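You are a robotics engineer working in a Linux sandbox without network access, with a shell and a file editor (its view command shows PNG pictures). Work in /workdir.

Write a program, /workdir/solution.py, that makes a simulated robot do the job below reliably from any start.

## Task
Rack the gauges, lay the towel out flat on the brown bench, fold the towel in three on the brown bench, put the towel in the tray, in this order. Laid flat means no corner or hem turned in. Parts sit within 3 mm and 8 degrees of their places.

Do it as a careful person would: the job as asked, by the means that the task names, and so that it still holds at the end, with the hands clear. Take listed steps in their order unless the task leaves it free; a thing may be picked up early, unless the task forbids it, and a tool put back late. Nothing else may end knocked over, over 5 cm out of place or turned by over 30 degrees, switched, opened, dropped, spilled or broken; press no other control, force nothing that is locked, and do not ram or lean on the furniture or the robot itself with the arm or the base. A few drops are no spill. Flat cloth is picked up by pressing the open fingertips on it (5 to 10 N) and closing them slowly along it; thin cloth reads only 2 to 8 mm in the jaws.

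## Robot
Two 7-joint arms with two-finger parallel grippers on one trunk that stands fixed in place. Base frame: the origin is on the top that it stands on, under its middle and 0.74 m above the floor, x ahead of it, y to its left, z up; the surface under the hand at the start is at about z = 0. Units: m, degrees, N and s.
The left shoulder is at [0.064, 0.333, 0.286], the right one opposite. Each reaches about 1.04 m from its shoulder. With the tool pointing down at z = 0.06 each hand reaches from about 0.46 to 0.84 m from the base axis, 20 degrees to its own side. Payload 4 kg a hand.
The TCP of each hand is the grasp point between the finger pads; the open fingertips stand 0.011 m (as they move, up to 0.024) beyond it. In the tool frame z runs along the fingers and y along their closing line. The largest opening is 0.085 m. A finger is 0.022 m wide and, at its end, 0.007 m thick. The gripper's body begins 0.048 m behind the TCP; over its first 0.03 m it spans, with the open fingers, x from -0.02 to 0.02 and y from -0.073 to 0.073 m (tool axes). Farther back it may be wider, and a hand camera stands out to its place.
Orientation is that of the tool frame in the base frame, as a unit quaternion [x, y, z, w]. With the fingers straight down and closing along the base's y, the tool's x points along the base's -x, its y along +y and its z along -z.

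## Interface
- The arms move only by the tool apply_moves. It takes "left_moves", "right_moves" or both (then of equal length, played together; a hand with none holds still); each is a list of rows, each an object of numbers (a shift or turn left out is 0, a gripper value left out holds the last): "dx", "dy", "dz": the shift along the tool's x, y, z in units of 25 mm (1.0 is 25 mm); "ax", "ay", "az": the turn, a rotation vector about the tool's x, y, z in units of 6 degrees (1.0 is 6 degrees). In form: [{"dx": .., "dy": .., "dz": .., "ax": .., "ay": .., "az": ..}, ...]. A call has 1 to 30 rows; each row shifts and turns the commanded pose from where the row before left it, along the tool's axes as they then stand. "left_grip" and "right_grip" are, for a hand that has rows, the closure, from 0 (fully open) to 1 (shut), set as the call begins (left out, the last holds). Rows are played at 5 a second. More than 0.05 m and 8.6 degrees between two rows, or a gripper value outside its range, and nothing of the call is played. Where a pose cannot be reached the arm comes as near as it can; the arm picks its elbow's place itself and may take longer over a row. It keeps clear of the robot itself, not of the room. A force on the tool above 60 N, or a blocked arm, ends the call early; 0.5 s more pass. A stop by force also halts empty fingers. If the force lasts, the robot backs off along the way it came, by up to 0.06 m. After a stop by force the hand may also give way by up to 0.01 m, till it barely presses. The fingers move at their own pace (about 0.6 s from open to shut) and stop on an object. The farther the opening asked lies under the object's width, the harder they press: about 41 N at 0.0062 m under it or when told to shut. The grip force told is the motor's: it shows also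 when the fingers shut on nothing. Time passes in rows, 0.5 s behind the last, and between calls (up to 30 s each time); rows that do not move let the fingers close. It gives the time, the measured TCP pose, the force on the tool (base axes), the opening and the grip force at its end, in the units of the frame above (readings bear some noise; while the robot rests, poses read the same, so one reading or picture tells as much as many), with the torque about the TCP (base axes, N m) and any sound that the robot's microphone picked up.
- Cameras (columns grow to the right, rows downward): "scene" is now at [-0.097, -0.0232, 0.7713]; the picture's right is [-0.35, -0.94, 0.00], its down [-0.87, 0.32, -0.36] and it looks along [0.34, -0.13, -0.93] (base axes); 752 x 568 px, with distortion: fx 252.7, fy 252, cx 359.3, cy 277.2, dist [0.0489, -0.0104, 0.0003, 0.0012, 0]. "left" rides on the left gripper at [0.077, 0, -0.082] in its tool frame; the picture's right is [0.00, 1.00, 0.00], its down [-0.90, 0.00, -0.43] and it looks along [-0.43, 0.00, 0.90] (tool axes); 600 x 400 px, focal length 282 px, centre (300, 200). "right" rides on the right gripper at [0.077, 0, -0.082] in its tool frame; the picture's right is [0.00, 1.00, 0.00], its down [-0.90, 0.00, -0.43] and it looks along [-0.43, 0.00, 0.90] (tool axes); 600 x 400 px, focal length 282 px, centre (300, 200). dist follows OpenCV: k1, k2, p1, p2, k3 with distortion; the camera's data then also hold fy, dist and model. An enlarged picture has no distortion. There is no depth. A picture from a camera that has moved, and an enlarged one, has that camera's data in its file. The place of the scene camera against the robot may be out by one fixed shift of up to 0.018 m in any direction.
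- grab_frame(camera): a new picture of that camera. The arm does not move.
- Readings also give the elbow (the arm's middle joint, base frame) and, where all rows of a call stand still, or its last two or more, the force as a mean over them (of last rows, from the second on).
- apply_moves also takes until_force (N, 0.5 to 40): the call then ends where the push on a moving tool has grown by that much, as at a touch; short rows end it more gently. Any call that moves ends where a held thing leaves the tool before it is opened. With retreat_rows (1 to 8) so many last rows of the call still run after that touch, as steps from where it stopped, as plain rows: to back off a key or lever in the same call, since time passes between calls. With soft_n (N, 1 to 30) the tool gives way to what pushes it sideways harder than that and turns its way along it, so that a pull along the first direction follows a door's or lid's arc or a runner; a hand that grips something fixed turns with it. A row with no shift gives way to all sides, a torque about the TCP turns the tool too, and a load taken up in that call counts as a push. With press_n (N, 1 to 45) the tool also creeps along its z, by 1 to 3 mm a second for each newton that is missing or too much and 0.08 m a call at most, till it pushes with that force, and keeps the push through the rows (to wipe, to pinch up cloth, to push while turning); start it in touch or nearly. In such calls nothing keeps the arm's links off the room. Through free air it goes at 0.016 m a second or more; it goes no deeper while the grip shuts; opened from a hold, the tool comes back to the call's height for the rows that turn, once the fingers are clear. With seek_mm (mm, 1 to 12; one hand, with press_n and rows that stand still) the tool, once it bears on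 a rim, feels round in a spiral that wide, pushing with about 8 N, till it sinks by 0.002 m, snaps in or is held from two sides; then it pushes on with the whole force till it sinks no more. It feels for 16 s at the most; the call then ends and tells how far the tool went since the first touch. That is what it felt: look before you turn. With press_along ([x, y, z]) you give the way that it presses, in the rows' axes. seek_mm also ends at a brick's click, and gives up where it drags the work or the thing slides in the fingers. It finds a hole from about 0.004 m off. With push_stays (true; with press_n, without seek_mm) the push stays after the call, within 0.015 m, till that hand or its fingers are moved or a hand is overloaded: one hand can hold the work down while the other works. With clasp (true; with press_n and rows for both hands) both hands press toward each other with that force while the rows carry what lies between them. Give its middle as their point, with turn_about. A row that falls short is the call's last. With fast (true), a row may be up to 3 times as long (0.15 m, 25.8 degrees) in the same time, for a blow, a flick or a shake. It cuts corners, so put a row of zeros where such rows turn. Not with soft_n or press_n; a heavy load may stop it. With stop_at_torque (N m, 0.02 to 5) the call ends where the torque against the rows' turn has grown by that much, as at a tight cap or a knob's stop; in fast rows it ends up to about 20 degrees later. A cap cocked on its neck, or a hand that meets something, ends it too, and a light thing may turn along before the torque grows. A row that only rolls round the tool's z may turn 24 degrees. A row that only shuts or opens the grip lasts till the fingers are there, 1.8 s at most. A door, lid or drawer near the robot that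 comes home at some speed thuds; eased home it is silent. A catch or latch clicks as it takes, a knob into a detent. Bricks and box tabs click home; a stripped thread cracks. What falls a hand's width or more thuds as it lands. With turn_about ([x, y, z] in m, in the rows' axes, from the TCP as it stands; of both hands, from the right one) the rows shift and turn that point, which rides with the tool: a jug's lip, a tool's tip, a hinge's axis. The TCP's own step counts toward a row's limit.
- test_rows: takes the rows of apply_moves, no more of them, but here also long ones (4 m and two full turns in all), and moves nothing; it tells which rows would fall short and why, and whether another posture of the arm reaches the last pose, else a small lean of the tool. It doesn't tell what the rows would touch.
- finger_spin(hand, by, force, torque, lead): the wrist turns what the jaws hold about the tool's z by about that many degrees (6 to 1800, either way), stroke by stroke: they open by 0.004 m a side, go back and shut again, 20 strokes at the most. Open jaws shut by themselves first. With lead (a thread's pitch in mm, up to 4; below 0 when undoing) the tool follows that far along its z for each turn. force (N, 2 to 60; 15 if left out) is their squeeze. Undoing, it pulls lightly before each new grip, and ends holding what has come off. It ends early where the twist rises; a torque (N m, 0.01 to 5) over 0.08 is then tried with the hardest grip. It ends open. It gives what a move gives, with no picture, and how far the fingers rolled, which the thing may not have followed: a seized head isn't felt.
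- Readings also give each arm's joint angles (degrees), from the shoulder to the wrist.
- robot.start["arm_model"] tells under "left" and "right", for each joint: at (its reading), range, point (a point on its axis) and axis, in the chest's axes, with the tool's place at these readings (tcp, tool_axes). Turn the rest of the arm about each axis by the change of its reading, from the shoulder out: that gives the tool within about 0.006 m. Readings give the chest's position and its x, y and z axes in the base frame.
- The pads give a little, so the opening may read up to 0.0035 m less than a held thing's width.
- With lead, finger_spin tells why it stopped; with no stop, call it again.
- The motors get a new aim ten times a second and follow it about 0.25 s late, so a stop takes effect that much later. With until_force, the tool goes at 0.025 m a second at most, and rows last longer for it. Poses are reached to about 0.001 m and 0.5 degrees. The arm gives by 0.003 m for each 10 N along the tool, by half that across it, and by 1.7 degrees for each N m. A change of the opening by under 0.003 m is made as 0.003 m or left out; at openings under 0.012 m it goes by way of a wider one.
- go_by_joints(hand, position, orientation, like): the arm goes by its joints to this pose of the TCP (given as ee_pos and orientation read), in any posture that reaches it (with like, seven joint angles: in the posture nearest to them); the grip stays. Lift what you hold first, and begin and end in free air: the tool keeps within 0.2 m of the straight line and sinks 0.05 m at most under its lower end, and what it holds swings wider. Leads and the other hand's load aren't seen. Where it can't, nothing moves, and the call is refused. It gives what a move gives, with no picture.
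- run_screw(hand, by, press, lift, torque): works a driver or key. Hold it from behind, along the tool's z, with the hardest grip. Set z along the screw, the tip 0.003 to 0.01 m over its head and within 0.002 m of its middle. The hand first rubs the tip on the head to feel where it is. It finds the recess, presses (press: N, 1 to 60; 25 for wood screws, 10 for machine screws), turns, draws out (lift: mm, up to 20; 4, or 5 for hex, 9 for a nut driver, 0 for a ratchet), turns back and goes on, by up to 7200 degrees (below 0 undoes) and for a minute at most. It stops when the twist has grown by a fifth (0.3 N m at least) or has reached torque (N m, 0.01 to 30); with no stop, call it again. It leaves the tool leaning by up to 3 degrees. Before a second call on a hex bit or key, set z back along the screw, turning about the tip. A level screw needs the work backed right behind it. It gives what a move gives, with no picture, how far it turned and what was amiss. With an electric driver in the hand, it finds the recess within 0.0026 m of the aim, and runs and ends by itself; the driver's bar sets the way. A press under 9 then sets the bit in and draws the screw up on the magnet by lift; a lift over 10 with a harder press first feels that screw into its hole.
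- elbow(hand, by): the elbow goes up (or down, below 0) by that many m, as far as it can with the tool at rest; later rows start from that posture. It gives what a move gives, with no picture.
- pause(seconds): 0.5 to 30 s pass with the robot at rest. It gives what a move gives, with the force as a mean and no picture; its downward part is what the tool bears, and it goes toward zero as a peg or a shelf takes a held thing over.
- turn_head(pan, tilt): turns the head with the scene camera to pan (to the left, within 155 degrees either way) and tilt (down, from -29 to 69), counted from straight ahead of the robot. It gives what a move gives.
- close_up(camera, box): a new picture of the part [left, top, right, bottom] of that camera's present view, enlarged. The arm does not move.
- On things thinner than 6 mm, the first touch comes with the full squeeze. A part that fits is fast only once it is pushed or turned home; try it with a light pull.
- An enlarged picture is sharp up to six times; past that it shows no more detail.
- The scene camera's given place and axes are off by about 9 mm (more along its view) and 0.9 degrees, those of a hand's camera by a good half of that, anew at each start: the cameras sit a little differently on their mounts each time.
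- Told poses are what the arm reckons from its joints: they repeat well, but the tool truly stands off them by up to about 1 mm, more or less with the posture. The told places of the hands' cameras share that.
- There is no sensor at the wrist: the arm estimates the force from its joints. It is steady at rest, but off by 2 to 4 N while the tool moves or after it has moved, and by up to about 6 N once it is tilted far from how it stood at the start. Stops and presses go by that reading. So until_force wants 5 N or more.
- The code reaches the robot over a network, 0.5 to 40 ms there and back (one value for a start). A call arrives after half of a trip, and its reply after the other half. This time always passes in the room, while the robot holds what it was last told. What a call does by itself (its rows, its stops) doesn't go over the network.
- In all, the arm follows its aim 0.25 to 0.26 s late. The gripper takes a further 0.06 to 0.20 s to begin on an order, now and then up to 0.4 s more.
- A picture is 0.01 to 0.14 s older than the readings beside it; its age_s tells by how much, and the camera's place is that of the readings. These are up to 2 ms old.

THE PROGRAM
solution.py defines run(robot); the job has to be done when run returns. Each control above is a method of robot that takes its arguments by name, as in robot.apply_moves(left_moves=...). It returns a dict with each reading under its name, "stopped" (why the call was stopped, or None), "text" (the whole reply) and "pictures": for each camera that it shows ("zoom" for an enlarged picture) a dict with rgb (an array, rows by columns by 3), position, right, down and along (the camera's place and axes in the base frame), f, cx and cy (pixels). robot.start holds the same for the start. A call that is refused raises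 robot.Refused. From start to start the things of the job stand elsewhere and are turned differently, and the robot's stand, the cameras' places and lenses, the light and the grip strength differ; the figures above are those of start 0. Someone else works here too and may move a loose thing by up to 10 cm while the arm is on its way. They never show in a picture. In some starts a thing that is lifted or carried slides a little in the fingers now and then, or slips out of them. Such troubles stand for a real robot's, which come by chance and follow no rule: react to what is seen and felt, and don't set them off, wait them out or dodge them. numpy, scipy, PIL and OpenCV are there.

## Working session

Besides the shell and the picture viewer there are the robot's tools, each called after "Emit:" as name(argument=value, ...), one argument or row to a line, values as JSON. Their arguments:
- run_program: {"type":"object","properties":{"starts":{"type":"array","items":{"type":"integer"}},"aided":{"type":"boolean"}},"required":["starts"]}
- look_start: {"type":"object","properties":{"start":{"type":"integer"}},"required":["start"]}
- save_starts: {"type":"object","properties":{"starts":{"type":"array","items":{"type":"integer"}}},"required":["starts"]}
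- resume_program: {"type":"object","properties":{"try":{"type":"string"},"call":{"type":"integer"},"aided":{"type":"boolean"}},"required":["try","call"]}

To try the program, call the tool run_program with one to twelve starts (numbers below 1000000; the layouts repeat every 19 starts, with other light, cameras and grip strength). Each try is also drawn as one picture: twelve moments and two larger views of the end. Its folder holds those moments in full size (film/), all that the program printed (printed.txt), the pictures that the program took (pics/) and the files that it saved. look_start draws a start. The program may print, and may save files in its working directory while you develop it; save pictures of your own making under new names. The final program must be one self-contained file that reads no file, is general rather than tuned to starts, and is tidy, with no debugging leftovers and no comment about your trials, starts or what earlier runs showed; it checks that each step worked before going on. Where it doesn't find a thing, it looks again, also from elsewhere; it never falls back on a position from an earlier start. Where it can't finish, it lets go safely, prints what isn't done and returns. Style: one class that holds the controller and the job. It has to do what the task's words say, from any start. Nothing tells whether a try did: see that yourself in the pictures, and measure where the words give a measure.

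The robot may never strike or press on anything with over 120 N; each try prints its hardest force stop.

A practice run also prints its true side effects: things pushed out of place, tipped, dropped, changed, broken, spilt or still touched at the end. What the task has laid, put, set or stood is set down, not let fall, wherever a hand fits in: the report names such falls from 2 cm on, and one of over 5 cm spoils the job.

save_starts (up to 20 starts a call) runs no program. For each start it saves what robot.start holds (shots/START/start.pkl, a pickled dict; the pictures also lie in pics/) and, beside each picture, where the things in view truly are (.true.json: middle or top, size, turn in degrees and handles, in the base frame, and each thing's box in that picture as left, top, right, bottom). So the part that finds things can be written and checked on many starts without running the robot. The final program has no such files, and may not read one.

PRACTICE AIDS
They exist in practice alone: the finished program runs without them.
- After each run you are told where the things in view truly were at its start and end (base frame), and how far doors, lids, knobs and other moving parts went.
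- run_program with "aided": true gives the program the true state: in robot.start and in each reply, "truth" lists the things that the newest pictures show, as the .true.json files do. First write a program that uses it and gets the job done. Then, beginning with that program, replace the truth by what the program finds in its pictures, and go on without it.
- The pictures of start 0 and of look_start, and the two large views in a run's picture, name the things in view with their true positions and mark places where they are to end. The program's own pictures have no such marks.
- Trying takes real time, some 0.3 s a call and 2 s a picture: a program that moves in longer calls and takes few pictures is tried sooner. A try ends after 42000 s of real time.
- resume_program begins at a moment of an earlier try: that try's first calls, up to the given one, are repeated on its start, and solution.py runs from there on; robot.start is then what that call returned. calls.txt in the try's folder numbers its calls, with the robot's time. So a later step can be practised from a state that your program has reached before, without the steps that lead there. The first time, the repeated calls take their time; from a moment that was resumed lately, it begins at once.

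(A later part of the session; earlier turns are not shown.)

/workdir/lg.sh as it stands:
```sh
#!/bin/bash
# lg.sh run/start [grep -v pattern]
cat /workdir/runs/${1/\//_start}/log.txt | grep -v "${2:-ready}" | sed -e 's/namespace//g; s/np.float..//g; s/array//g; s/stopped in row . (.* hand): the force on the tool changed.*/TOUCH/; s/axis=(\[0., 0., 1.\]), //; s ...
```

Emit:
run_program(
  starts=[19,20,21,22,23,24,25,26,27,28,29,35],
)

```text
start 19: the program ran to its end; ended at 180 s after 138 calls; force stops 0; side effects: none; picture: runs/009_start19/film.png
truly, at the start (base frame, m): red plug gauge middle [0.379, -0.543, 0.03], turned -62.0 degrees; green plug gauge middle [0.334, -0.491, 0.03], turned -141.0 degrees; blue plug gauge middle [0.299, -0.358, 0.03], turned 44.0 degrees; white plug gauge middle [0.323, -0.287, 0.03], turned -49.0 degrees; orange plug gauge middle [0.435, -0.533, 0.03], turned 52.0 degrees; black plug gauge middle [0.397, -0.422, 0.03], turned -169.0 degrees; towel middle [0.264, -0.088, 0.023], its own corners [[0.289, -0.18, 0.003], [0.206, -0.097, 0.003], [0.208, -0.097, 0.058], [0.407, 0.0, 0.049]], 27% lying open; brown bench top [0.145, -0.17, 0.0], turned 90.0 degrees; tray top [0.262, 0.112, 0.004], turned 82.0 degrees; blue tray middle [0.262, 0.112, 0.018], turned 82.0 degrees
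truly, at the end (base frame, m): red plug gauge middle [0.234, -0.653, 0.036], turned -100.0 degrees; green plug gauge middle [0.235, -0.61, 0.036], turned -179.0 degrees; blue plug gauge middle [0.234, -0.566, 0.036], turned 45.0 degrees; white plug gauge middle [0.234, -0.522, 0.036], turned -34.0 degrees; orange plug gauge middle [0.234, -0.474, 0.036], turned 90.0 degrees; black plug gauge middle [0.234, -0.423, 0.036], turned -138.0 degrees; towel middle [0.264, -0.088, 0.023], its own corners [[0.289, -0.18, 0.003], [0.206, -0.097, 0.003], [0.208, -0.097, 0.058], [0.407, 0.0, 0.049]], 27% lying open; brown bench top [0.145, -0.17, 0.0], turned 90.0 degrees; tray top [0.262, 0.112, 0.004], turned 82.0 degrees; blue tray middle [0.262, 0.112, 0.018], turned 82.0 degrees

start 20: the program ran to its end; ended at 185 s after 130 calls; force stops 0; side effects: none; picture: runs/009_start20/film.png
truly, at the start (base frame, m): red plug gauge middle [0.412, -0.247, 0.03], turned -120.0 degrees; green plug gauge middle [0.349, -0.336, 0.03], turned 67.0 degrees; blue plug gauge middle [0.317, -0.104, 0.03], turned -162.0 degrees; white plug gauge middle [0.472, -0.171, 0.03], turned -97.0 degrees; orange plug gauge middle [0.434, -0.394, 0.03], turned -122.0 degrees; black plug gauge middle [0.46, -0.01, 0.03], turned -155.0 degrees; towel middle [0.335, 0.159, 0.019], its own corners [[0.37, 0.056, 0.003], [0.289, 0.147, 0.003], [0.303, 0.153, 0.061], [0.491, 0.269, 0.005]], 33% lying open; brown bench top [0.145, 0.13, 0.0], turned 90.0 degrees
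truly, at the end (base frame, m): red plug gauge middle [0.235, -0.353, 0.036], turned 135.0 degrees; green plug gauge middle [0.234, -0.31, 0.036], turned 97.0 degrees; blue plug gauge middle [0.236, -0.266, 0.036], turned 145.0 degrees; white plug gauge middle [0.236, -0.221, 0.036], turned -98.0 degrees; orange plug gauge middle [0.236, -0.174, 0.036], turned -2.0 degrees; black plug gauge middle [0.236, -0.123, 0.036], turned -171.0 degrees; towel middle [0.335, 0.159, 0.019], its own corners [[0.37, 0.056, 0.003], [0.289, 0.147, 0.003], [0.303, 0.153, 0.061], [0.491, 0.269, 0.005]], 33% lying open; brown bench top [0.145, 0.13, 0.0], turned 90.0 degrees; blue tray middle [0.19, 0.55, 0.018], turned 80.0 degrees

start 21: the program ran to its end; ended at 175 s after 129 calls; force stops 0; side effects: none; picture: runs/009_start21/film.png
truly, at the start (base frame, m): red plug gauge middle [0.306, -0.296, 0.03], turned 114.0 degrees; green plug gauge middle [0.39, -0.269, 0.03], turned 24.0 degrees; blue plug gauge middle [0.31, -0.245, 0.03], turned 163.0 degrees; white plug gauge middle [0.259, -0.009, 0.03], turned 86.0 degrees; orange plug gauge middle [0.361, -0.389, 0.03], turned 6.0 degrees; black plug gauge middle [0.394, -0.109, 0.03], turned 164.0 degrees; towel middle [0.219, 0.104, 0.019], its own corners [[0.246, 0.004, 0.003], [0.176, 0.091, 0.003], [0.189, 0.087, 0.054], [0.367, 0.226, 0.003]], 32% lying open; brown bench top [0.145, 0.13, 0.0], turned 90.0 degrees
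truly, at the end (base frame, m): red plug gauge middle [0.235, -0.353, 0.036], turned 113.0 degrees; green plug gauge middle [0.234, -0.31, 0.036], turned -21.0 degrees; blue plug gauge middle [0.235, -0.266, 0.036], turned 155.0 degrees; white plug gauge middle [0.235, -0.22, 0.036], turned 98.0 degrees; orange plug gauge middle [0.235, -0.174, 0.036], turned 21.0 degrees; black plug gauge middle [0.234, -0.123, 0.036], turned 142.0 degrees; towel middle [0.219, 0.104, 0.019], its own corners [[0.246, 0.004, 0.003], [0.176, 0.091, 0.003], [0.19, 0.087, 0.054], [0.367, 0.226, 0.003]], 32% lying open; brown bench top [0.145, 0.13, 0.0], turned 90.0 degrees; blue tray middle [0.205, 0.568, 0.018], turned 108.0 degrees

start 22: the program ran to its end; ended at 219 s after 141 calls; force stops 0; side effects: none; picture: runs/009_start22/film.png
truly, at the start (base frame, m): red plug gauge middle [0.315, -0.075, 0.03], turned -103.0 degrees; green plug gauge middle [0.367, 0.001, 0.03], turned 33.0 degrees; blue plug gauge middle [0.247, 0.044, 0.03], turned 140.0 degrees; white plug gauge middle [0.307, 0.065, 0.03], turned -152.0 degrees; orange plug gauge middle [0.388, -0.117, 0.03], turned 157.0 degrees; black plug gauge middle [0.4, -0.369, 0.03], turned -117.0 degrees; towel middle [0.286, 0.169, 0.02], its own corners [[0.308, 0.087, 0.009], [0.26, 0.127, 0.003], [0.209, 0.314, 0.003], [0.434, 0.261, 0.004]], 36% lying open; brown bench top [0.145, 0.18, 0.0], turned 90.0 degrees; blue tray middle [0.168, 0.566, 0.018], turned 80.0 degrees
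truly, at the end (base frame, m): red plug gauge middle [0.235, -0.304, 0.036], turned -103.0 degrees; green plug gauge middle [0.235, -0.261, 0.036], turned -27.0 degrees; blue plug gauge middle [0.235, -0.217, 0.036], turned 157.0 degrees; white plug gauge middle [0.234, -0.171, 0.036], turned 165.0 degrees; orange plug gauge middle [0.234, -0.124, 0.036], turned 153.0 degrees; black plug gauge middle [0.235, -0.074, 0.036], turned -117.0 degrees; towel middle [0.288, 0.166, 0.018], its own corners [[0.319, 0.084, 0.003], [0.263, 0.124, 0.003], [0.209, 0.314, 0.003], [0.434, 0.261, 0.004]], 41% lying open; brown bench top [0.145, 0.18, 0.0], turned 90.0 degrees; blue tray middle [0.168, 0.566, 0.018], turned 80.0 degrees

start 23: the program ran to its end; ended at 374 s after 215 calls; force stops 0; side effects: none; picture: runs/009_start23/film.png
truly, at the start (base frame, m): red plug gauge middle [0.165, -0.365, 0.03], turned -111.0 degrees; green plug gauge middle [0.375, -0.267, 0.03], turned -114.0 degrees; blue plug gauge middle [0.363, -0.104, 0.03], turned 67.0 degrees; white plug gauge middle [0.33, -0.297, 0.03], turned 87.0 degrees; orange plug gauge middle [0.431, -0.286, 0.03], turned -158.0 degrees; black plug gauge middle [0.372, -0.013, 0.03], turned -163.0 degrees; towel middle [0.243, 0.138, 0.023], its own corners [[0.219, 0.039, 0.008], [0.18, 0.145, 0.004], [0.177, 0.156, 0.033], [0.419, 0.21, 0.003]], 29% lying open; brown bench top [0.145, 0.13, 0.0], turned 90.0 degrees; tray top [0.27, 0.564, 0.004], turned 103.0 degrees; blue tray middle [0.27, 0.564, 0.018], turned 103.0 degrees
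truly, at the end (base frame, m): red plug gauge middle [0.235, -0.353, 0.036], turned -89.0 degrees; green plug gauge middle [0.235, -0.31, 0.036], turned -157.0 degrees; blue plug gauge middle [0.218, -0.256, 0.029], turned 57.0 degrees; white plug gauge middle [0.235, -0.222, 0.036], turned 98.0 degrees; orange plug gauge middle [0.235, -0.174, 0.036], turned -162.0 degrees; black plug gauge middle [0.235, -0.123, 0.036], turned 159.0 degrees; towel middle [0.243, 0.138, 0.023], its own corners [[0.219, 0.039, 0.008], [0.18, 0.145, 0.004], [0.177, 0.156, 0.033], [0.419, 0.21, 0.003]], 29% lying open; brown bench top [0.145, 0.13, 0.0], turned 90.0 degrees; tray top [0.27, 0.564, 0.004], turned 103.0 degrees; blue tray middle [0.27, 0.564, 0.018], turned 103.0 degrees
FAILED

start 24: the program ran to its end; ended at 633 s after 310 calls; force stops 0; side effects: gauge on the floor; picture: runs/009_start24/film.png
truly, at the start (base frame, m): red plug gauge middle [0.339, -0.075, 0.03], turned -78.0 degrees; green plug gauge middle [0.286, -0.317, 0.03], turned -69.0 degrees; blue plug gauge middle [0.288, -0.036, 0.03], turned 52.0 degrees; white plug gauge middle [0.346, -0.027, 0.03], turned -160.0 degrees; orange plug gauge middle [0.433, -0.265, 0.03], turned -81.0 degrees; black plug gauge middle [0.374, -0.198, 0.03], turned -27.0 degrees; towel middle [0.282, 0.107, 0.022], its own corners [[0.322, 0.021, 0.003], [0.255, 0.09, 0.003], [0.264, 0.104, 0.065], [0.405, 0.258, 0.005]], 31% lying open; brown bench top [0.145, 0.13, 0.0], turned 90.0 degrees
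truly, at the end (base frame, m): red plug gauge middle [0.235, -0.353, 0.036], turned -152.0 degrees; blue plug gauge middle [0.096, -0.104, 0.011], turned 120.0 degrees; white plug gauge middle [0.236, -0.221, 0.036], turned -175.0 degrees; orange plug gauge middle [0.235, -0.175, 0.036], turned -81.0 degrees; black plug gauge middle [0.234, -0.124, 0.036], turned -9.0 degrees; towel middle [0.282, 0.107, 0.022], its own corners [[0.322, 0.021, 0.003], [0.255, 0.09, 0.003], [0.264, 0.104, 0.065], [0.405, 0.258, 0.005]], 31% lying open; brown bench top [0.145, 0.13, 0.0], turned 90.0 degrees; tray top [0.162, 0.563, 0.004], turned 103.0 degrees; blue tray middle [0.162, 0.563, 0.018], turned 103.0 degrees
FAILED

start 25: the program ran to its end; ended at 481 s after 247 calls; force stops 0; side effects: none; picture: runs/009_start25/film.png
truly, at the start (base frame, m): red plug gauge middle [0.412, -0.355, 0.03], turned -138.0 degrees; green plug gauge middle [0.47, -0.438, 0.03], turned 152.0 degrees; blue plug gauge middle [0.374, -0.414, 0.03], turned -121.0 degrees; white plug gauge middle [0.314, -0.38, 0.03], turned 136.0 degrees; orange plug gauge middle [0.395, -0.69, 0.03], turned -115.0 degrees; black plug gauge middle [0.349, -0.508, 0.03], turned 91.0 degrees; towel middle [0.275, -0.1, 0.021], its own corners [[0.28, -0.195, 0.003], [0.222, -0.099, 0.003], [0.221, -0.089, 0.058], [0.447, -0.033, 0.003]], 29% lying open; brown bench top [0.145, -0.17, 0.0], turned 90.0 degrees; tray top [0.284, 0.092, 0.004], turned 87.0 degrees; blue tray middle [0.284, 0.092, 0.018], turned 87.0 degrees
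truly, at the end (base frame, m): red plug gauge middle [0.325, -0.497, 0.008], turned -158.0 degrees; green plug gauge middle [0.236, -0.61, 0.036], turned 144.0 degrees; blue plug gauge middle [0.235, -0.567, 0.036], turned 179.0 degrees; white plug gauge middle [0.235, -0.521, 0.036], turned 166.0 degrees; orange plug gauge middle [0.234, -0.474, 0.036], turned -55.0 degrees; black plug gauge middle [0.234, -0.424, 0.036], turned 84.0 degrees; towel middle [0.275, -0.1, 0.021], its own corners [[0.28, -0.195, 0.003], [0.222, -0.099, 0.003], [0.221, -0.089, 0.058], [0.447, -0.033, 0.003]], 29% lying open; brown bench top [0.145, -0.17, 0.0], turned 90.0 degrees; tray top [0.284, 0.092, 0.004], turned 87.0 degrees; blue tray middle [0.284, 0.092, 0.018], turned 87.0 degrees
FAILED

start 26: the program ran to its end; ended at 153 s after 119 calls; force stops 0; side effects: none; picture: runs/009_start26/film.png
truly, at the start (base frame, m): red plug gauge middle [0.322, -0.44, 0.03], turned -61.0 degrees; green plug gauge middle [0.322, -0.376, 0.03], turned -121.0 degrees; blue plug gauge middle [0.334, -0.627, 0.03], turned 147.0 degrees; white plug gauge middle [0.41, -0.337, 0.03], turned -157.0 degrees; orange plug gauge middle [0.372, -0.573, 0.03], turned -94.0 degrees; black plug gauge middle [0.323, -0.318, 0.03], turned 48.0 degrees; towel middle [0.218, -0.158, 0.023], its own corners [[0.213, -0.253, 0.003], [0.165, -0.151, 0.003], [0.15, -0.147, 0.045], [0.406, -0.094, 0.003]], 29% lying open; brown bench top [0.145, -0.17, 0.0], turned 90.0 degrees; tray top [0.297, 0.148, 0.004], turned 92.0 degrees; blue tray middle [0.297, 0.148, 0.018], turned 92.0 degrees
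truly, at the end (base frame, m): red plug gauge middle [0.235, -0.653, 0.036], turned -120.0 degrees; green plug gauge middle [0.235, -0.61, 0.036], turned -114.0 degrees; blue plug gauge middle [0.236, -0.566, 0.036], turned 117.0 degrees; white plug gauge middle [0.235, -0.522, 0.036], turned -150.0 degrees; orange plug gauge middle [0.235, -0.474, 0.036], turned -132.0 degrees; black plug gauge middle [0.235, -0.424, 0.036], turned 41.0 degrees; towel middle [0.218, -0.158, 0.023], its own corners [[0.213, -0.253, 0.003], [0.165, -0.151, 0.003], [0.15, -0.147, 0.045], [0.406, -0.094, 0.003]], 29% lying open; brown bench top [0.145, -0.17, 0.0], turned 90.0 degrees; tray top [0.297, 0.148, 0.004], turned 92.0 degrees; blue tray middle [0.297, 0.148, 0.018], turned 92.0 degrees

start 27: the program ran to its end; ended at 382 s after 234 calls; force stops 0; side effects: none; picture: runs/009_start27/film.png
truly, at the start (base frame, m): red plug gauge middle [0.403, -0.178, 0.03], turned 3.0 degrees; green plug gauge middle [0.356, -0.292, 0.03], turned 8.0 degrees; blue plug gauge middle [0.39, -0.472, 0.03], turned -125.0 degrees; white plug gauge middle [0.402, -0.051, 0.03], turned 84.0 degrees; orange plug gauge middle [0.283, -0.468, 0.03], turned -164.0 degrees; black plug gauge middle [0.309, -0.059, 0.03], turned -178.0 degrees; towel middle [0.225, 0.085, 0.018], its own corners [[0.244, -0.017, 0.003], [0.181, 0.073, 0.003], [0.19, 0.072, 0.052], [0.369, 0.205, 0.005]], 33% lying open; brown bench top [0.145, 0.13, 0.0], turned 90.0 degrees; tray top [0.297, 0.519, 0.004], turned 104.0 degrees
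truly, at the end (base frame, m): red plug gauge middle [0.235, -0.353, 0.036], turned 16.0 degrees; green plug gauge middle [0.235, -0.309, 0.036], turned -15.0 degrees; blue plug gauge middle [0.234, -0.266, 0.036], turned -132.0 degrees; white plug gauge middle [0.235, -0.221, 0.036], turned -30.0 degrees; orange plug gauge middle [0.235, -0.173, 0.036], turned -142.0 degrees; black plug gauge middle [0.235, -0.123, 0.036], turned -177.0 degrees; towel middle [0.225, 0.085, 0.018], its own corners [[0.244, -0.017, 0.003], [0.181, 0.073, 0.003], [0.19, 0.072, 0.052], [0.369, 0.205, 0.005]], 33% lying open; brown bench top [0.145, 0.13, 0.0], turned 90.0 degrees; tray top [0.297, 0.519, 0.004], turned 104.0 degrees; blue tray middle [0.297, 0.519, 0.018], turned 104.0 degrees

start 28: the program ran to its end; ended at 169 s after 131 calls; force stops 0; side effects: none; picture: runs/009_start28/film.png
truly, at the start (base frame, m): red plug gauge middle [0.228, -0.331, 0.03], turned 75.0 degrees; green plug gauge middle [0.36, -0.725, 0.03], turned -27.0 degrees; blue plug gauge middle [0.367, -0.241, 0.03], turned -100.0 degrees; white plug gauge middle [0.404, -0.614, 0.03], turned -99.0 degrees; orange plug gauge middle [0.353, -0.319, 0.03], turned 153.0 degrees; black plug gauge middle [0.362, -0.528, 0.03], turned -139.0 degrees; towel middle [0.314, -0.196, 0.019], its own corners [[0.337, -0.302, 0.006], [0.267, -0.216, 0.003], [0.281, -0.205, 0.04], [0.464, -0.085, 0.003]], 31% lying open; brown bench top [0.145, -0.17, 0.0], turned 90.0 degrees; tray top [0.279, 0.11, 0.004], turned 89.0 degrees; blue tray middle [0.279, 0.11, 0.018], turned 89.0 degrees
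truly, at the end (base frame, m): red plug gauge middle [0.235, -0.652, 0.036], turned 29.0 degrees; green plug gauge middle [0.236, -0.61, 0.036], turned -12.0 degrees; blue plug gauge middle [0.236, -0.566, 0.036], turned 177.0 degrees; white plug gauge middle [0.235, -0.52, 0.036], turned -77.0 degrees; orange plug gauge middle [0.235, -0.473, 0.036], turned 152.0 degrees; black plug gauge middle [0.236, -0.423, 0.036], turned -121.0 degrees; towel middle [0.313, -0.317, 0.013], its own corners [[0.311, -0.523, 0.003], [0.263, -0.285, 0.003], [0.261, -0.238, 0.011], [0.507, -0.254, 0.005]], 50% lying open; brown bench top [0.145, -0.17, 0.0], turned 90.0 degrees; tray top [0.279, 0.11, 0.004], turned 89.0 degrees; blue tray middle [0.279, 0.11, 0.018], turned 89.0 degrees

start 29: the program ran to its end; ended at 281 s after 183 calls; force stops 0; side effects: none; picture: runs/009_start29/film.png
truly, at the start (base frame, m): red plug gauge middle [0.184, -0.146, 0.03], turned -12.0 degrees; green plug gauge middle [0.285, -0.311, 0.03], turned 142.0 degrees; blue plug gauge middle [0.327, -0.215, 0.03], turned 98.0 degrees; white plug gauge middle [0.192, -0.402, 0.03], turned -92.0 degrees; orange plug gauge middle [0.182, -0.291, 0.03], turned 2.0 degrees; black plug gauge middle [0.266, -0.191, 0.03], turned 58.0 degrees; towel middle [0.307, 0.045, 0.02], its own corners [[0.261, -0.048, 0.003], [0.269, 0.055, 0.003], [0.264, 0.055, 0.056], [0.499, 0.032, 0.005]], 31% lying open; brown bench top [0.265, 0.131, 0.0], turned 45.0 degrees; tray top [0.56, 0.242, 0.004], turned 48.0 degrees; blue tray middle [0.56, 0.242, 0.018], turned 48.0 degrees
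truly, at the end (base frame, m): red plug gauge middle [-0.013, -0.273, 0.036], turned 124.0 degrees; green plug gauge middle [0.017, -0.244, 0.036], turned -173.0 degrees; blue plug gauge middle [0.049, -0.213, 0.036], turned 45.0 degrees; white plug gauge middle [0.081, -0.181, 0.036], turned -70.0 degrees; orange plug gauge middle [0.114, -0.148, 0.036], turned 3.0 degrees; black plug gauge middle [0.15, -0.112, 0.036], turned 59.0 degrees; towel middle [0.307, 0.045, 0.02], its own corners [[0.261, -0.048, 0.003], [0.269, 0.055, 0.003], [0.264, 0.055, 0.056], [0.499, 0.032, 0.005]], 31% lying open; brown bench top [0.265, 0.131, 0.0], turned 45.0 degrees; tray top [0.56, 0.242, 0.004], turned 48.0 degrees; blue tray middle [0.56, 0.242, 0.018], turned 48.0 degrees
FAILED

start 35: the program ran to its end; ended at 375 s after 220 calls; force stops 0; side effects: none; picture: runs/009_start35/film.png
truly, at the start (base frame, m): red plug gauge middle [0.147, 0.111, 0.03], turned 6.0 degrees; green plug gauge middle [0.157, 0.07, 0.03], turned 26.0 degrees; blue plug gauge middle [0.111, 0.167, 0.03], turned -157.0 degrees; white plug gauge middle [0.135, -0.07, 0.03], turned 100.0 degrees; orange plug gauge middle [0.043, 0.185, 0.03], turned -7.0 degrees; black plug gauge middle [0.188, -0.158, 0.03], turned 57.0 degrees; towel middle [0.24, -0.32, 0.02], its own corners [[0.182, -0.248, 0.003], [0.269, -0.302, 0.003], [0.283, -0.29, 0.064], [0.163, -0.456, 0.005]], 29% lying open; blue tray middle [0.162, -0.574, 0.018], turned -109.0 degrees
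truly, at the end (base frame, m): red plug gauge middle [0.214, 0.203, 0.036], turned 13.0 degrees; green plug gauge middle [0.214, 0.16, 0.036], turned 0.0 degrees; blue plug gauge middle [0.214, 0.116, 0.036], turned 165.0 degrees; white plug gauge middle [0.214, 0.072, 0.036], turned 123.0 degrees; orange plug gauge middle [0.021, 0.129, 0.013], turned -29.0 degrees; black plug gauge middle [0.214, -0.026, 0.036], turned 56.0 degrees; towel middle [0.24, -0.32, 0.02], its own corners [[0.182, -0.248, 0.003], [0.269, -0.302, 0.003], [0.283, -0.29, 0.064], [0.163, -0.456, 0.005]], 29% lying open; brown bench top [0.305, -0.28, 0.0], turned -90.0 degrees; tray top [0.162, -0.574, 0.004], turned -109.0 degrees
FAILED
```

```bash
cd /workdir; for d in runs/009_*; do echo $d $(grep -c take $d/log.txt) seeks $(grep -c "seek " $d/log.txt) bang $(grep -c '!!' $d/log.txt) $(tail -1 $d/log.txt | cut -c1-100); done
```

```text
runs/009_start19 9 seeks 0 bang 0 [180s w674 c138 v44] done
runs/009_start20 6 seeks 0 bang 0 [185s w653 c130 v38] done
runs/009_start21 6 seeks 0 bang 0 [175s w651 c129 v38] done
runs/009_start22 8 seeks 1 bang 0 [219s w861 c141 v43] done
runs/009_start23 7 seeks 0 bang 0
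runs/009_start24 10 seeks 1 bang 4
runs/009_start25 6 seeks 0 bang 1
runs/009_start26 6 seeks 0 bang 0 [153s w555 c119 v38] done
runs/009_start27 12 seeks 5 bang 6 [382s w1299 c234 v71] done
runs/009_start28 8 seeks 0 bang 0 [169s w733 c131 v42] done
runs/009_start29 11 seeks 0 bang 1
runs/009_start35 11 seeks 0 bang 3
```

```bash
cd /workdir; P="ready\|gripped\|hole\|racked?\|Traceback\|File\|~~\|\^\^\|j.rack\|self.req\|raise"; for s in 23 25; do echo == $s; ./lg.sh 009/$s "$P" | tail -14; done; echo == 24;  ./lg.sh 009/24 "$P\|held\|down" | tail -30
```

```text
== 23
[149s c93 v30] take white left [-70.471 59.348 58.693 10.954 54.359 126.223] -12.0
[152s c96 v32] seen (base=([ 0.332 , -0.296, 0. ]), score=(0.295))
[162s c102 v33] held [-0.000 0.000 0.002] [[0.001 0.001]] -0.01 0.49 5
[165s c104 v33] down [ 0.000 -0.001 0.001 ] [-1.3 0.7 0. ] TOUCH
[168s c107 v34] take orange right [ 14.496 36.666 112.805 -15.357 38.830 -40.317] -12.0
[180s c113 v36] seen (base=([ 0.431, -0.285, 0. ]), score=(0.576))
[188s c119 v37] held [-0.001 -0. 0.000] [[-0.000 -0.001 ]] -0.026 0.62 1
[191s c121 v37] down [ 0.000 0. -0. ] [ 2.1 -1. 0.4] TOUCH
[193s c124 v38] take black left [-47.440 40.055 102.198 0. 37.746 -47.440] 0.0
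[201s c130 v40] seen (base=([ 0.372, -0.012, 0. ]), score=(0.536))
[208s c136 v41] held [-0.002 -0.000 0.002] [[-0.000 -0.000]] -0.025 0.57 1
[212s c138 v41] down [ 0.000 -0.000 -0.000] [-0.1 -0.2 -2.1] TOUCH
RuntimeError: not racked: blue

== 25
[90s c64 v22] down [-0.001 0.000 -0.000] [-1.1 -0.1 0.8] TOUCH
[91s c67 v23] take blue right [-14.823 29.916 127.828 0. 22.255 -14.823] 0.0
[94s c71 v25] seen (base=([ 0.374, -0.414, 0. ]), score=(0.532))
[102s c77 v26] held [-0.001 0.000 0.001] [[-0.000 -0.001]] -0.038 0.54 1
[105s c79 v26] down [-0.000 0.000 -0.000] [0.4 1.1 3.1] TOUCH
[107s c82 v27] take green right [-23.029 36.354 113.511 24.288 29.303 83.298] -12.0
[113s c86 v29] seen (base=([ 0.468, -0.439, 0. ]), score=(0.535))
[121s c92 v30] held [-0.002 -0.000 0.001] [[-0.001 -0.001]] -0.024 0.6 1
[124s c94 v30] down [-0.000 0.000 -0. ] [-0.5 -0.9 1.5] TOUCH
[126s c97 v31] take red right [ -3.614 31.619 123.225 0. 25.155 -3.614] 0.0
[131s c101 v33] seen (base=([ 0.413, -0.356, 0. ]), score=(0.439))
[139s c106 v33] !! joints stopped (right hand): the held thing left the tool
RuntimeError: not racked: red

== 24
[38s c19 v10] take green left [-73.506 58.648 60.278 8.965 51.660 -40.995] 12.0
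[53s c25 v12] seen (base=([ 0.286, -0.319 , 0. ]), score=(0.530))
[60s c29 v12] take red left [-55.086 42.537 96.223 0. 41.239 -2.586] 0.0
[65s c34 v14] seen (base=([ 0.339, -0.076, 0. ]), score=(0.509))
[81s c46 v16] take blue left [-57.347 37.845 107.505 0. 34.648 137.652] 0.0
[87s c50 v18] seen (base=([ 0.287, -0.036, 0. ]), score=(0.603))
[93s c54 v18] take white left [-50.876 39.527 103.422 0. 37.050 144.123] 0.0
[95s c58 v20] seen (base=([ 0.346 , -0.027, 0. ]), score=(0.522))
[108s c69 v22] take orange right [ 17.619 37.265 111.210 -14.258 40.204 -38.271] -12.0
[121s c75 v24] seen (base=([ 0.433, -0.264, 0. ]), score=(0.566))
[134s c86 v26] take black left [-58.853 55.787 65.434 0. 58.778 -58.853] 0.0
[143s c92 v28] seen (base=([ 0.376, -0.198, 0. ]), score=(0.594))
[158s c102 v30] seek [-0.000 0.001 -0.000] [-0.4 -2.3 -2.2] None
[160s c105 v31] take green left [-74.487 59.420 58.497 10.386 53.911 -50.016] 12.0
[164s c108 v32] seen None
[164s c108 v32] take blue left [-58.135 37.423 108.538 0. 34.037 -88.135 ] 0.0
[168s c112 v34] seen (base=([ 0.332 , -0.064 , 0.017]), axis=([-0.218, -0.962, -0.162]), score=(0.443))
[168s c112 v34] take blue left [ -71.030 71.061 49.190 19.852 94.942 -152.846] 39.999
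[173s c115 v36] seen (base=([ 0.331, -0.065, 0.009]), axis=([-0.223, -0.970, -0.095]), score=(0.536))
[239s c148 v47] take blue left [-59.562 46.879 122.924 -87.801 39.288 -15.973] -39.999
[257s c153 v49] seen (base=([ 0.120, -0.090, 0.010]), axis=([-0.860, -0.492 , -0.133]), score=(0.425))
RuntimeError: not racked: blue, green
```

```bash
cd /workdir && P="ready\|gripped\|hole\|racked?\|Traceback\|File\|~~\|\^\^\|j.rack\|self.req\|raise"; for s in 27 29 35; do echo == $s; W=130 ./lg.sh 009/$s "$P\|held\|down" | tail -32; done
```

```text
== 27
[37s c19 v10] take green right [ 14.782 39.996 111.174 -7.751 52.332 -9.200] -24.0
[45s c23 v12] seen (base=([ 0.357, -0.290, 0. ]), score=(0.502))
[57s c34 v14] take red left [-55.469 55.028 67.164 0. 57.807 -55.469] 0.0
[64s c40 v16] seen (base=([ 0.402, -0.178 , 0. ]), score=(0.460))
[98s c64 v22] take red left [-74.067 70.774 27.432 0. 81.793 45.932] 0.0
[112s c70 v24] seen (base=([ 0.232, -0.359 , 0.02 ]), score=(0.331))
[112s c70 v24] take blue right [ -4.569 39.229 113.329 -28.946 44.857 -33.255] -24.0
[124s c76 v26] seen (base=([ 0.391, -0.469, 0. ]), score=(0.527))
[137s c87 v28] take white left [-47.941 43.950 92.869 0. 43.18 -47.941] 0.0
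[143s c92 v30] seen (base=([ 0.402, -0.050, 0. ]), score=(0.591))
[149s c96 v30] take orange right [-29.134 31.146 127.701 -2.521 33.099 -4.378] -12.0
[156s c102 v32] seen (base=([ 0.284, -0.467, 0. ]), score=(0.550))
[170s c113 v34] take black left [-57.315 39.889 102.537 0. 37.573 -57.315] 0.0
[177s c118 v36] seen (base=([ 0.308, -0.058, 0. ]), score=(0.597))
[189s c129 v38] take red left [-75.948 71.260 26.325 0. 82.414 -53.448] 0.0
[194s c133 v40] seen (base=([ 0.241, -0.355 , 0.02 ]), score=(0.350))
[224s c145 v43] seek [-0.005 -0.002 -0.007] [0.3 0. 0.8] None
[245s c160 v48] take white left [-47.969 49.675 79.503 0. 50.821 42.030] 0.0
[254s c166 v50] seen (base=([ 0.426, -0.077, 0.013]), axis=([ 0.547, -0.835 , -0.059 ]), score=(0.504))
[254s c166 v50] take white right [ 5.386 54.028 94.772 41.005 60.019 -148.077] 39.999
[268s c172 v52] seen (base=([ 0.424 , -0.075, 0.002]), axis=([ 0.559, -0.816, 0.144]), score=(0.403))
[294s c182 v54] seek [ 0.001 -0.001 0.013 ] [ 1.4 -1.4 -2. ] None
[311s c189 v56] seek [-0.005 -0.000 -0.002] [-0.6 -0.4 -0.4] None
[313s c192 v57] take red left [-71.807 59.431 54.409 -6.281 55.476 28.770] 12.0
[322s c197 v59] seen (base=([ 0.236 , -0.358, 0.02 ]), score=(0.348))
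[322s c197 v59] take red left [-76.476 58.951 55.495 2.306 53.718 -10.148] 12.0
[324s c200 v61] seen (base=([ 0.236, -0.358, 0.02 ]), score=(0.358))
[344s c210 v63] seek [ 0.003 -0.008 0.013 ] [0.4 0.3 0.9] None
[359s c219 v66] seek [-0.002 0.003 -0.009] [-0.2 -0.2 2.3] None
[361s c222 v67] gauges done
[382s c234 v71] done
== 29
[28s c15 v8] take red right [ 28.896 45.119 119.145 22.902 56.190 9.074] -42.0
[35s c19 v10] seen (base=([ 0.182, -0.146, 0. ]), score=(0.555))
[72s c41 v15] take red right [127.193 38.918 135.858 -0.279 47.223 -0.038] -42.0
[83s c46 v17] seen (base=([ 0.007, -0.323, 0.007]), axis=([-0.371, 0.854, 0.363]), score=(0.402))
[83s c46 v17] take green right [ 16.240 47.134 111.084 -10.259 63.325 -5.668] -42.0
[83s c46 v17] seen False
[83s c46 v17] take blue right [ 56.843 37.863 134.111 -60.448 37.339 -12.543] -34.0
[95s c50 v19] seen (base=([ 0.326, -0.215, 0. ]), score=(0.643))
[108s c61 v21] take white right [ -4.803 37.944 133.563 -16.422 42.075 -4.281] -34.0
[114s c65 v23] seen (base=([ 0.191, -0.402, 0. ]), score=(0.571))
[128s c76 v25] take black right [ 32.334 30.021 131.000 0.943 30.972 1.475] -12.0
[131s c80 v27] seen (base=([ 0.265, -0.191, 0. ]), score=(0.641))
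[143s c91 v29] take orange right [ 28.695 37.846 134.231 -7.371 41.844 -1.812] -34.0
[147s c95 v31] seen (base=([ 0.181, -0.291, 0. ]), score=(0.575))
[154s c100 v31] take orange right [ 11.709 37.800 134.554 3.542 41.628 0.842] -34.0
[155s c102 v32] seen None
[168s c111 v35] take orange right [ 28.539 35.508 124.523 -0.855 43.963 -0.718] -24.0
[173s c115 v37] seen (base=([ 0.255, -0.225, 0. ]), score=(0.567))
[186s c126 v39] take red right [127.213 38.927 135.766 -0.260 47.306 -0.036] -42.0
[186s c127 v39] !! refused go_by_joints it found no way there; nothing moved
[186s c127 v39] seen False
[186s c127 v39] take green right [ 16.284 47.140 111.062 -10.225 63.343 -5.653] -42.0
[190s c131 v41] seen (base=([ 0.284, -0.311, 0. ]), score=(0.523))
RuntimeError: not racked: red

== 35
[37s c19 v10] take black left [-75.507 42.898 95.361 0. 41.740 -75.507] 0.0
[49s c24 v12] seen (base=([ 0.185, -0.157, 0. ]), score=(0.562))
[56s c29 v12] take orange right [86.092 45.622 90.701 17.303 44.238 81.090] -12.0
[67s c34 v14] seen (base=([0.043, 0.184, 0. ]), score=(0.586))
[67s c34 v14] take red right [ 79.180 39.551 103.356 0. 37.091 116.680] 0.0
[70s c37 v16] seen (base=([0.147 , 0.109, 0. ]), score=(0.488))
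[82s c48 v18] take white left [-79.678 34.846 114.936 0. 30.217 2.821] 0.0
[93s c52 v20] seen (base=([ 0.134, -0.068, 0. ]), score=(0.584))
[105s c63 v22] take blue right [84.076 43.528 93.869 0. 42.602 84.076] 0.0
[114s c68 v24] seen (base=([0.111, 0.166, 0. ]), score=(0.648))
[127s c79 v26] take green right [ 76.745 36.36 111.155 0. 32.484 114.245] 0.0
[130s c83 v28] seen (base=([0.157, 0.068, 0. ]), score=(0.546))
[142s c94 v30] take black left [-75.588 43.597 93.706 0. 42.695 -68.088] 0.0
[155s c99 v32] seen (base=([ 0.146, -0.119, 0. ]), score=(0.458))
[155s c99 v32] take black left [-79.083 39.590 103.264 0. 37.145 -79.083] 0.0
[157s c102 v34] seen (base=([ 0.146 , -0.120, 0. ]), score=(0.557))
[169s c113 v36] take orange right [84.704 44.683 92.947 17.642 43.276 79.216] -12.0
[180s c118 v38] seen (base=([0.042, 0.184, 0. ]), score=(0.572))
[186s c122 v38] take orange right [ 85.432 42.512 98.183 18.833 35.566 100.421] -12.0
[188s c126 v40] seen (base=([0.043, 0.183, 0. ]), score=(0.577))
[194s c130 v40] take orange right [ 91.792 44.558 91.442 0. 43.999 129.292] 0.0
[198s c134 v42] seen (base=([0.035, 0.155, 0.028]), axis=([-0.380, -0.887, -0.258]), score=(0.375))
RuntimeError: not racked: orange
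```

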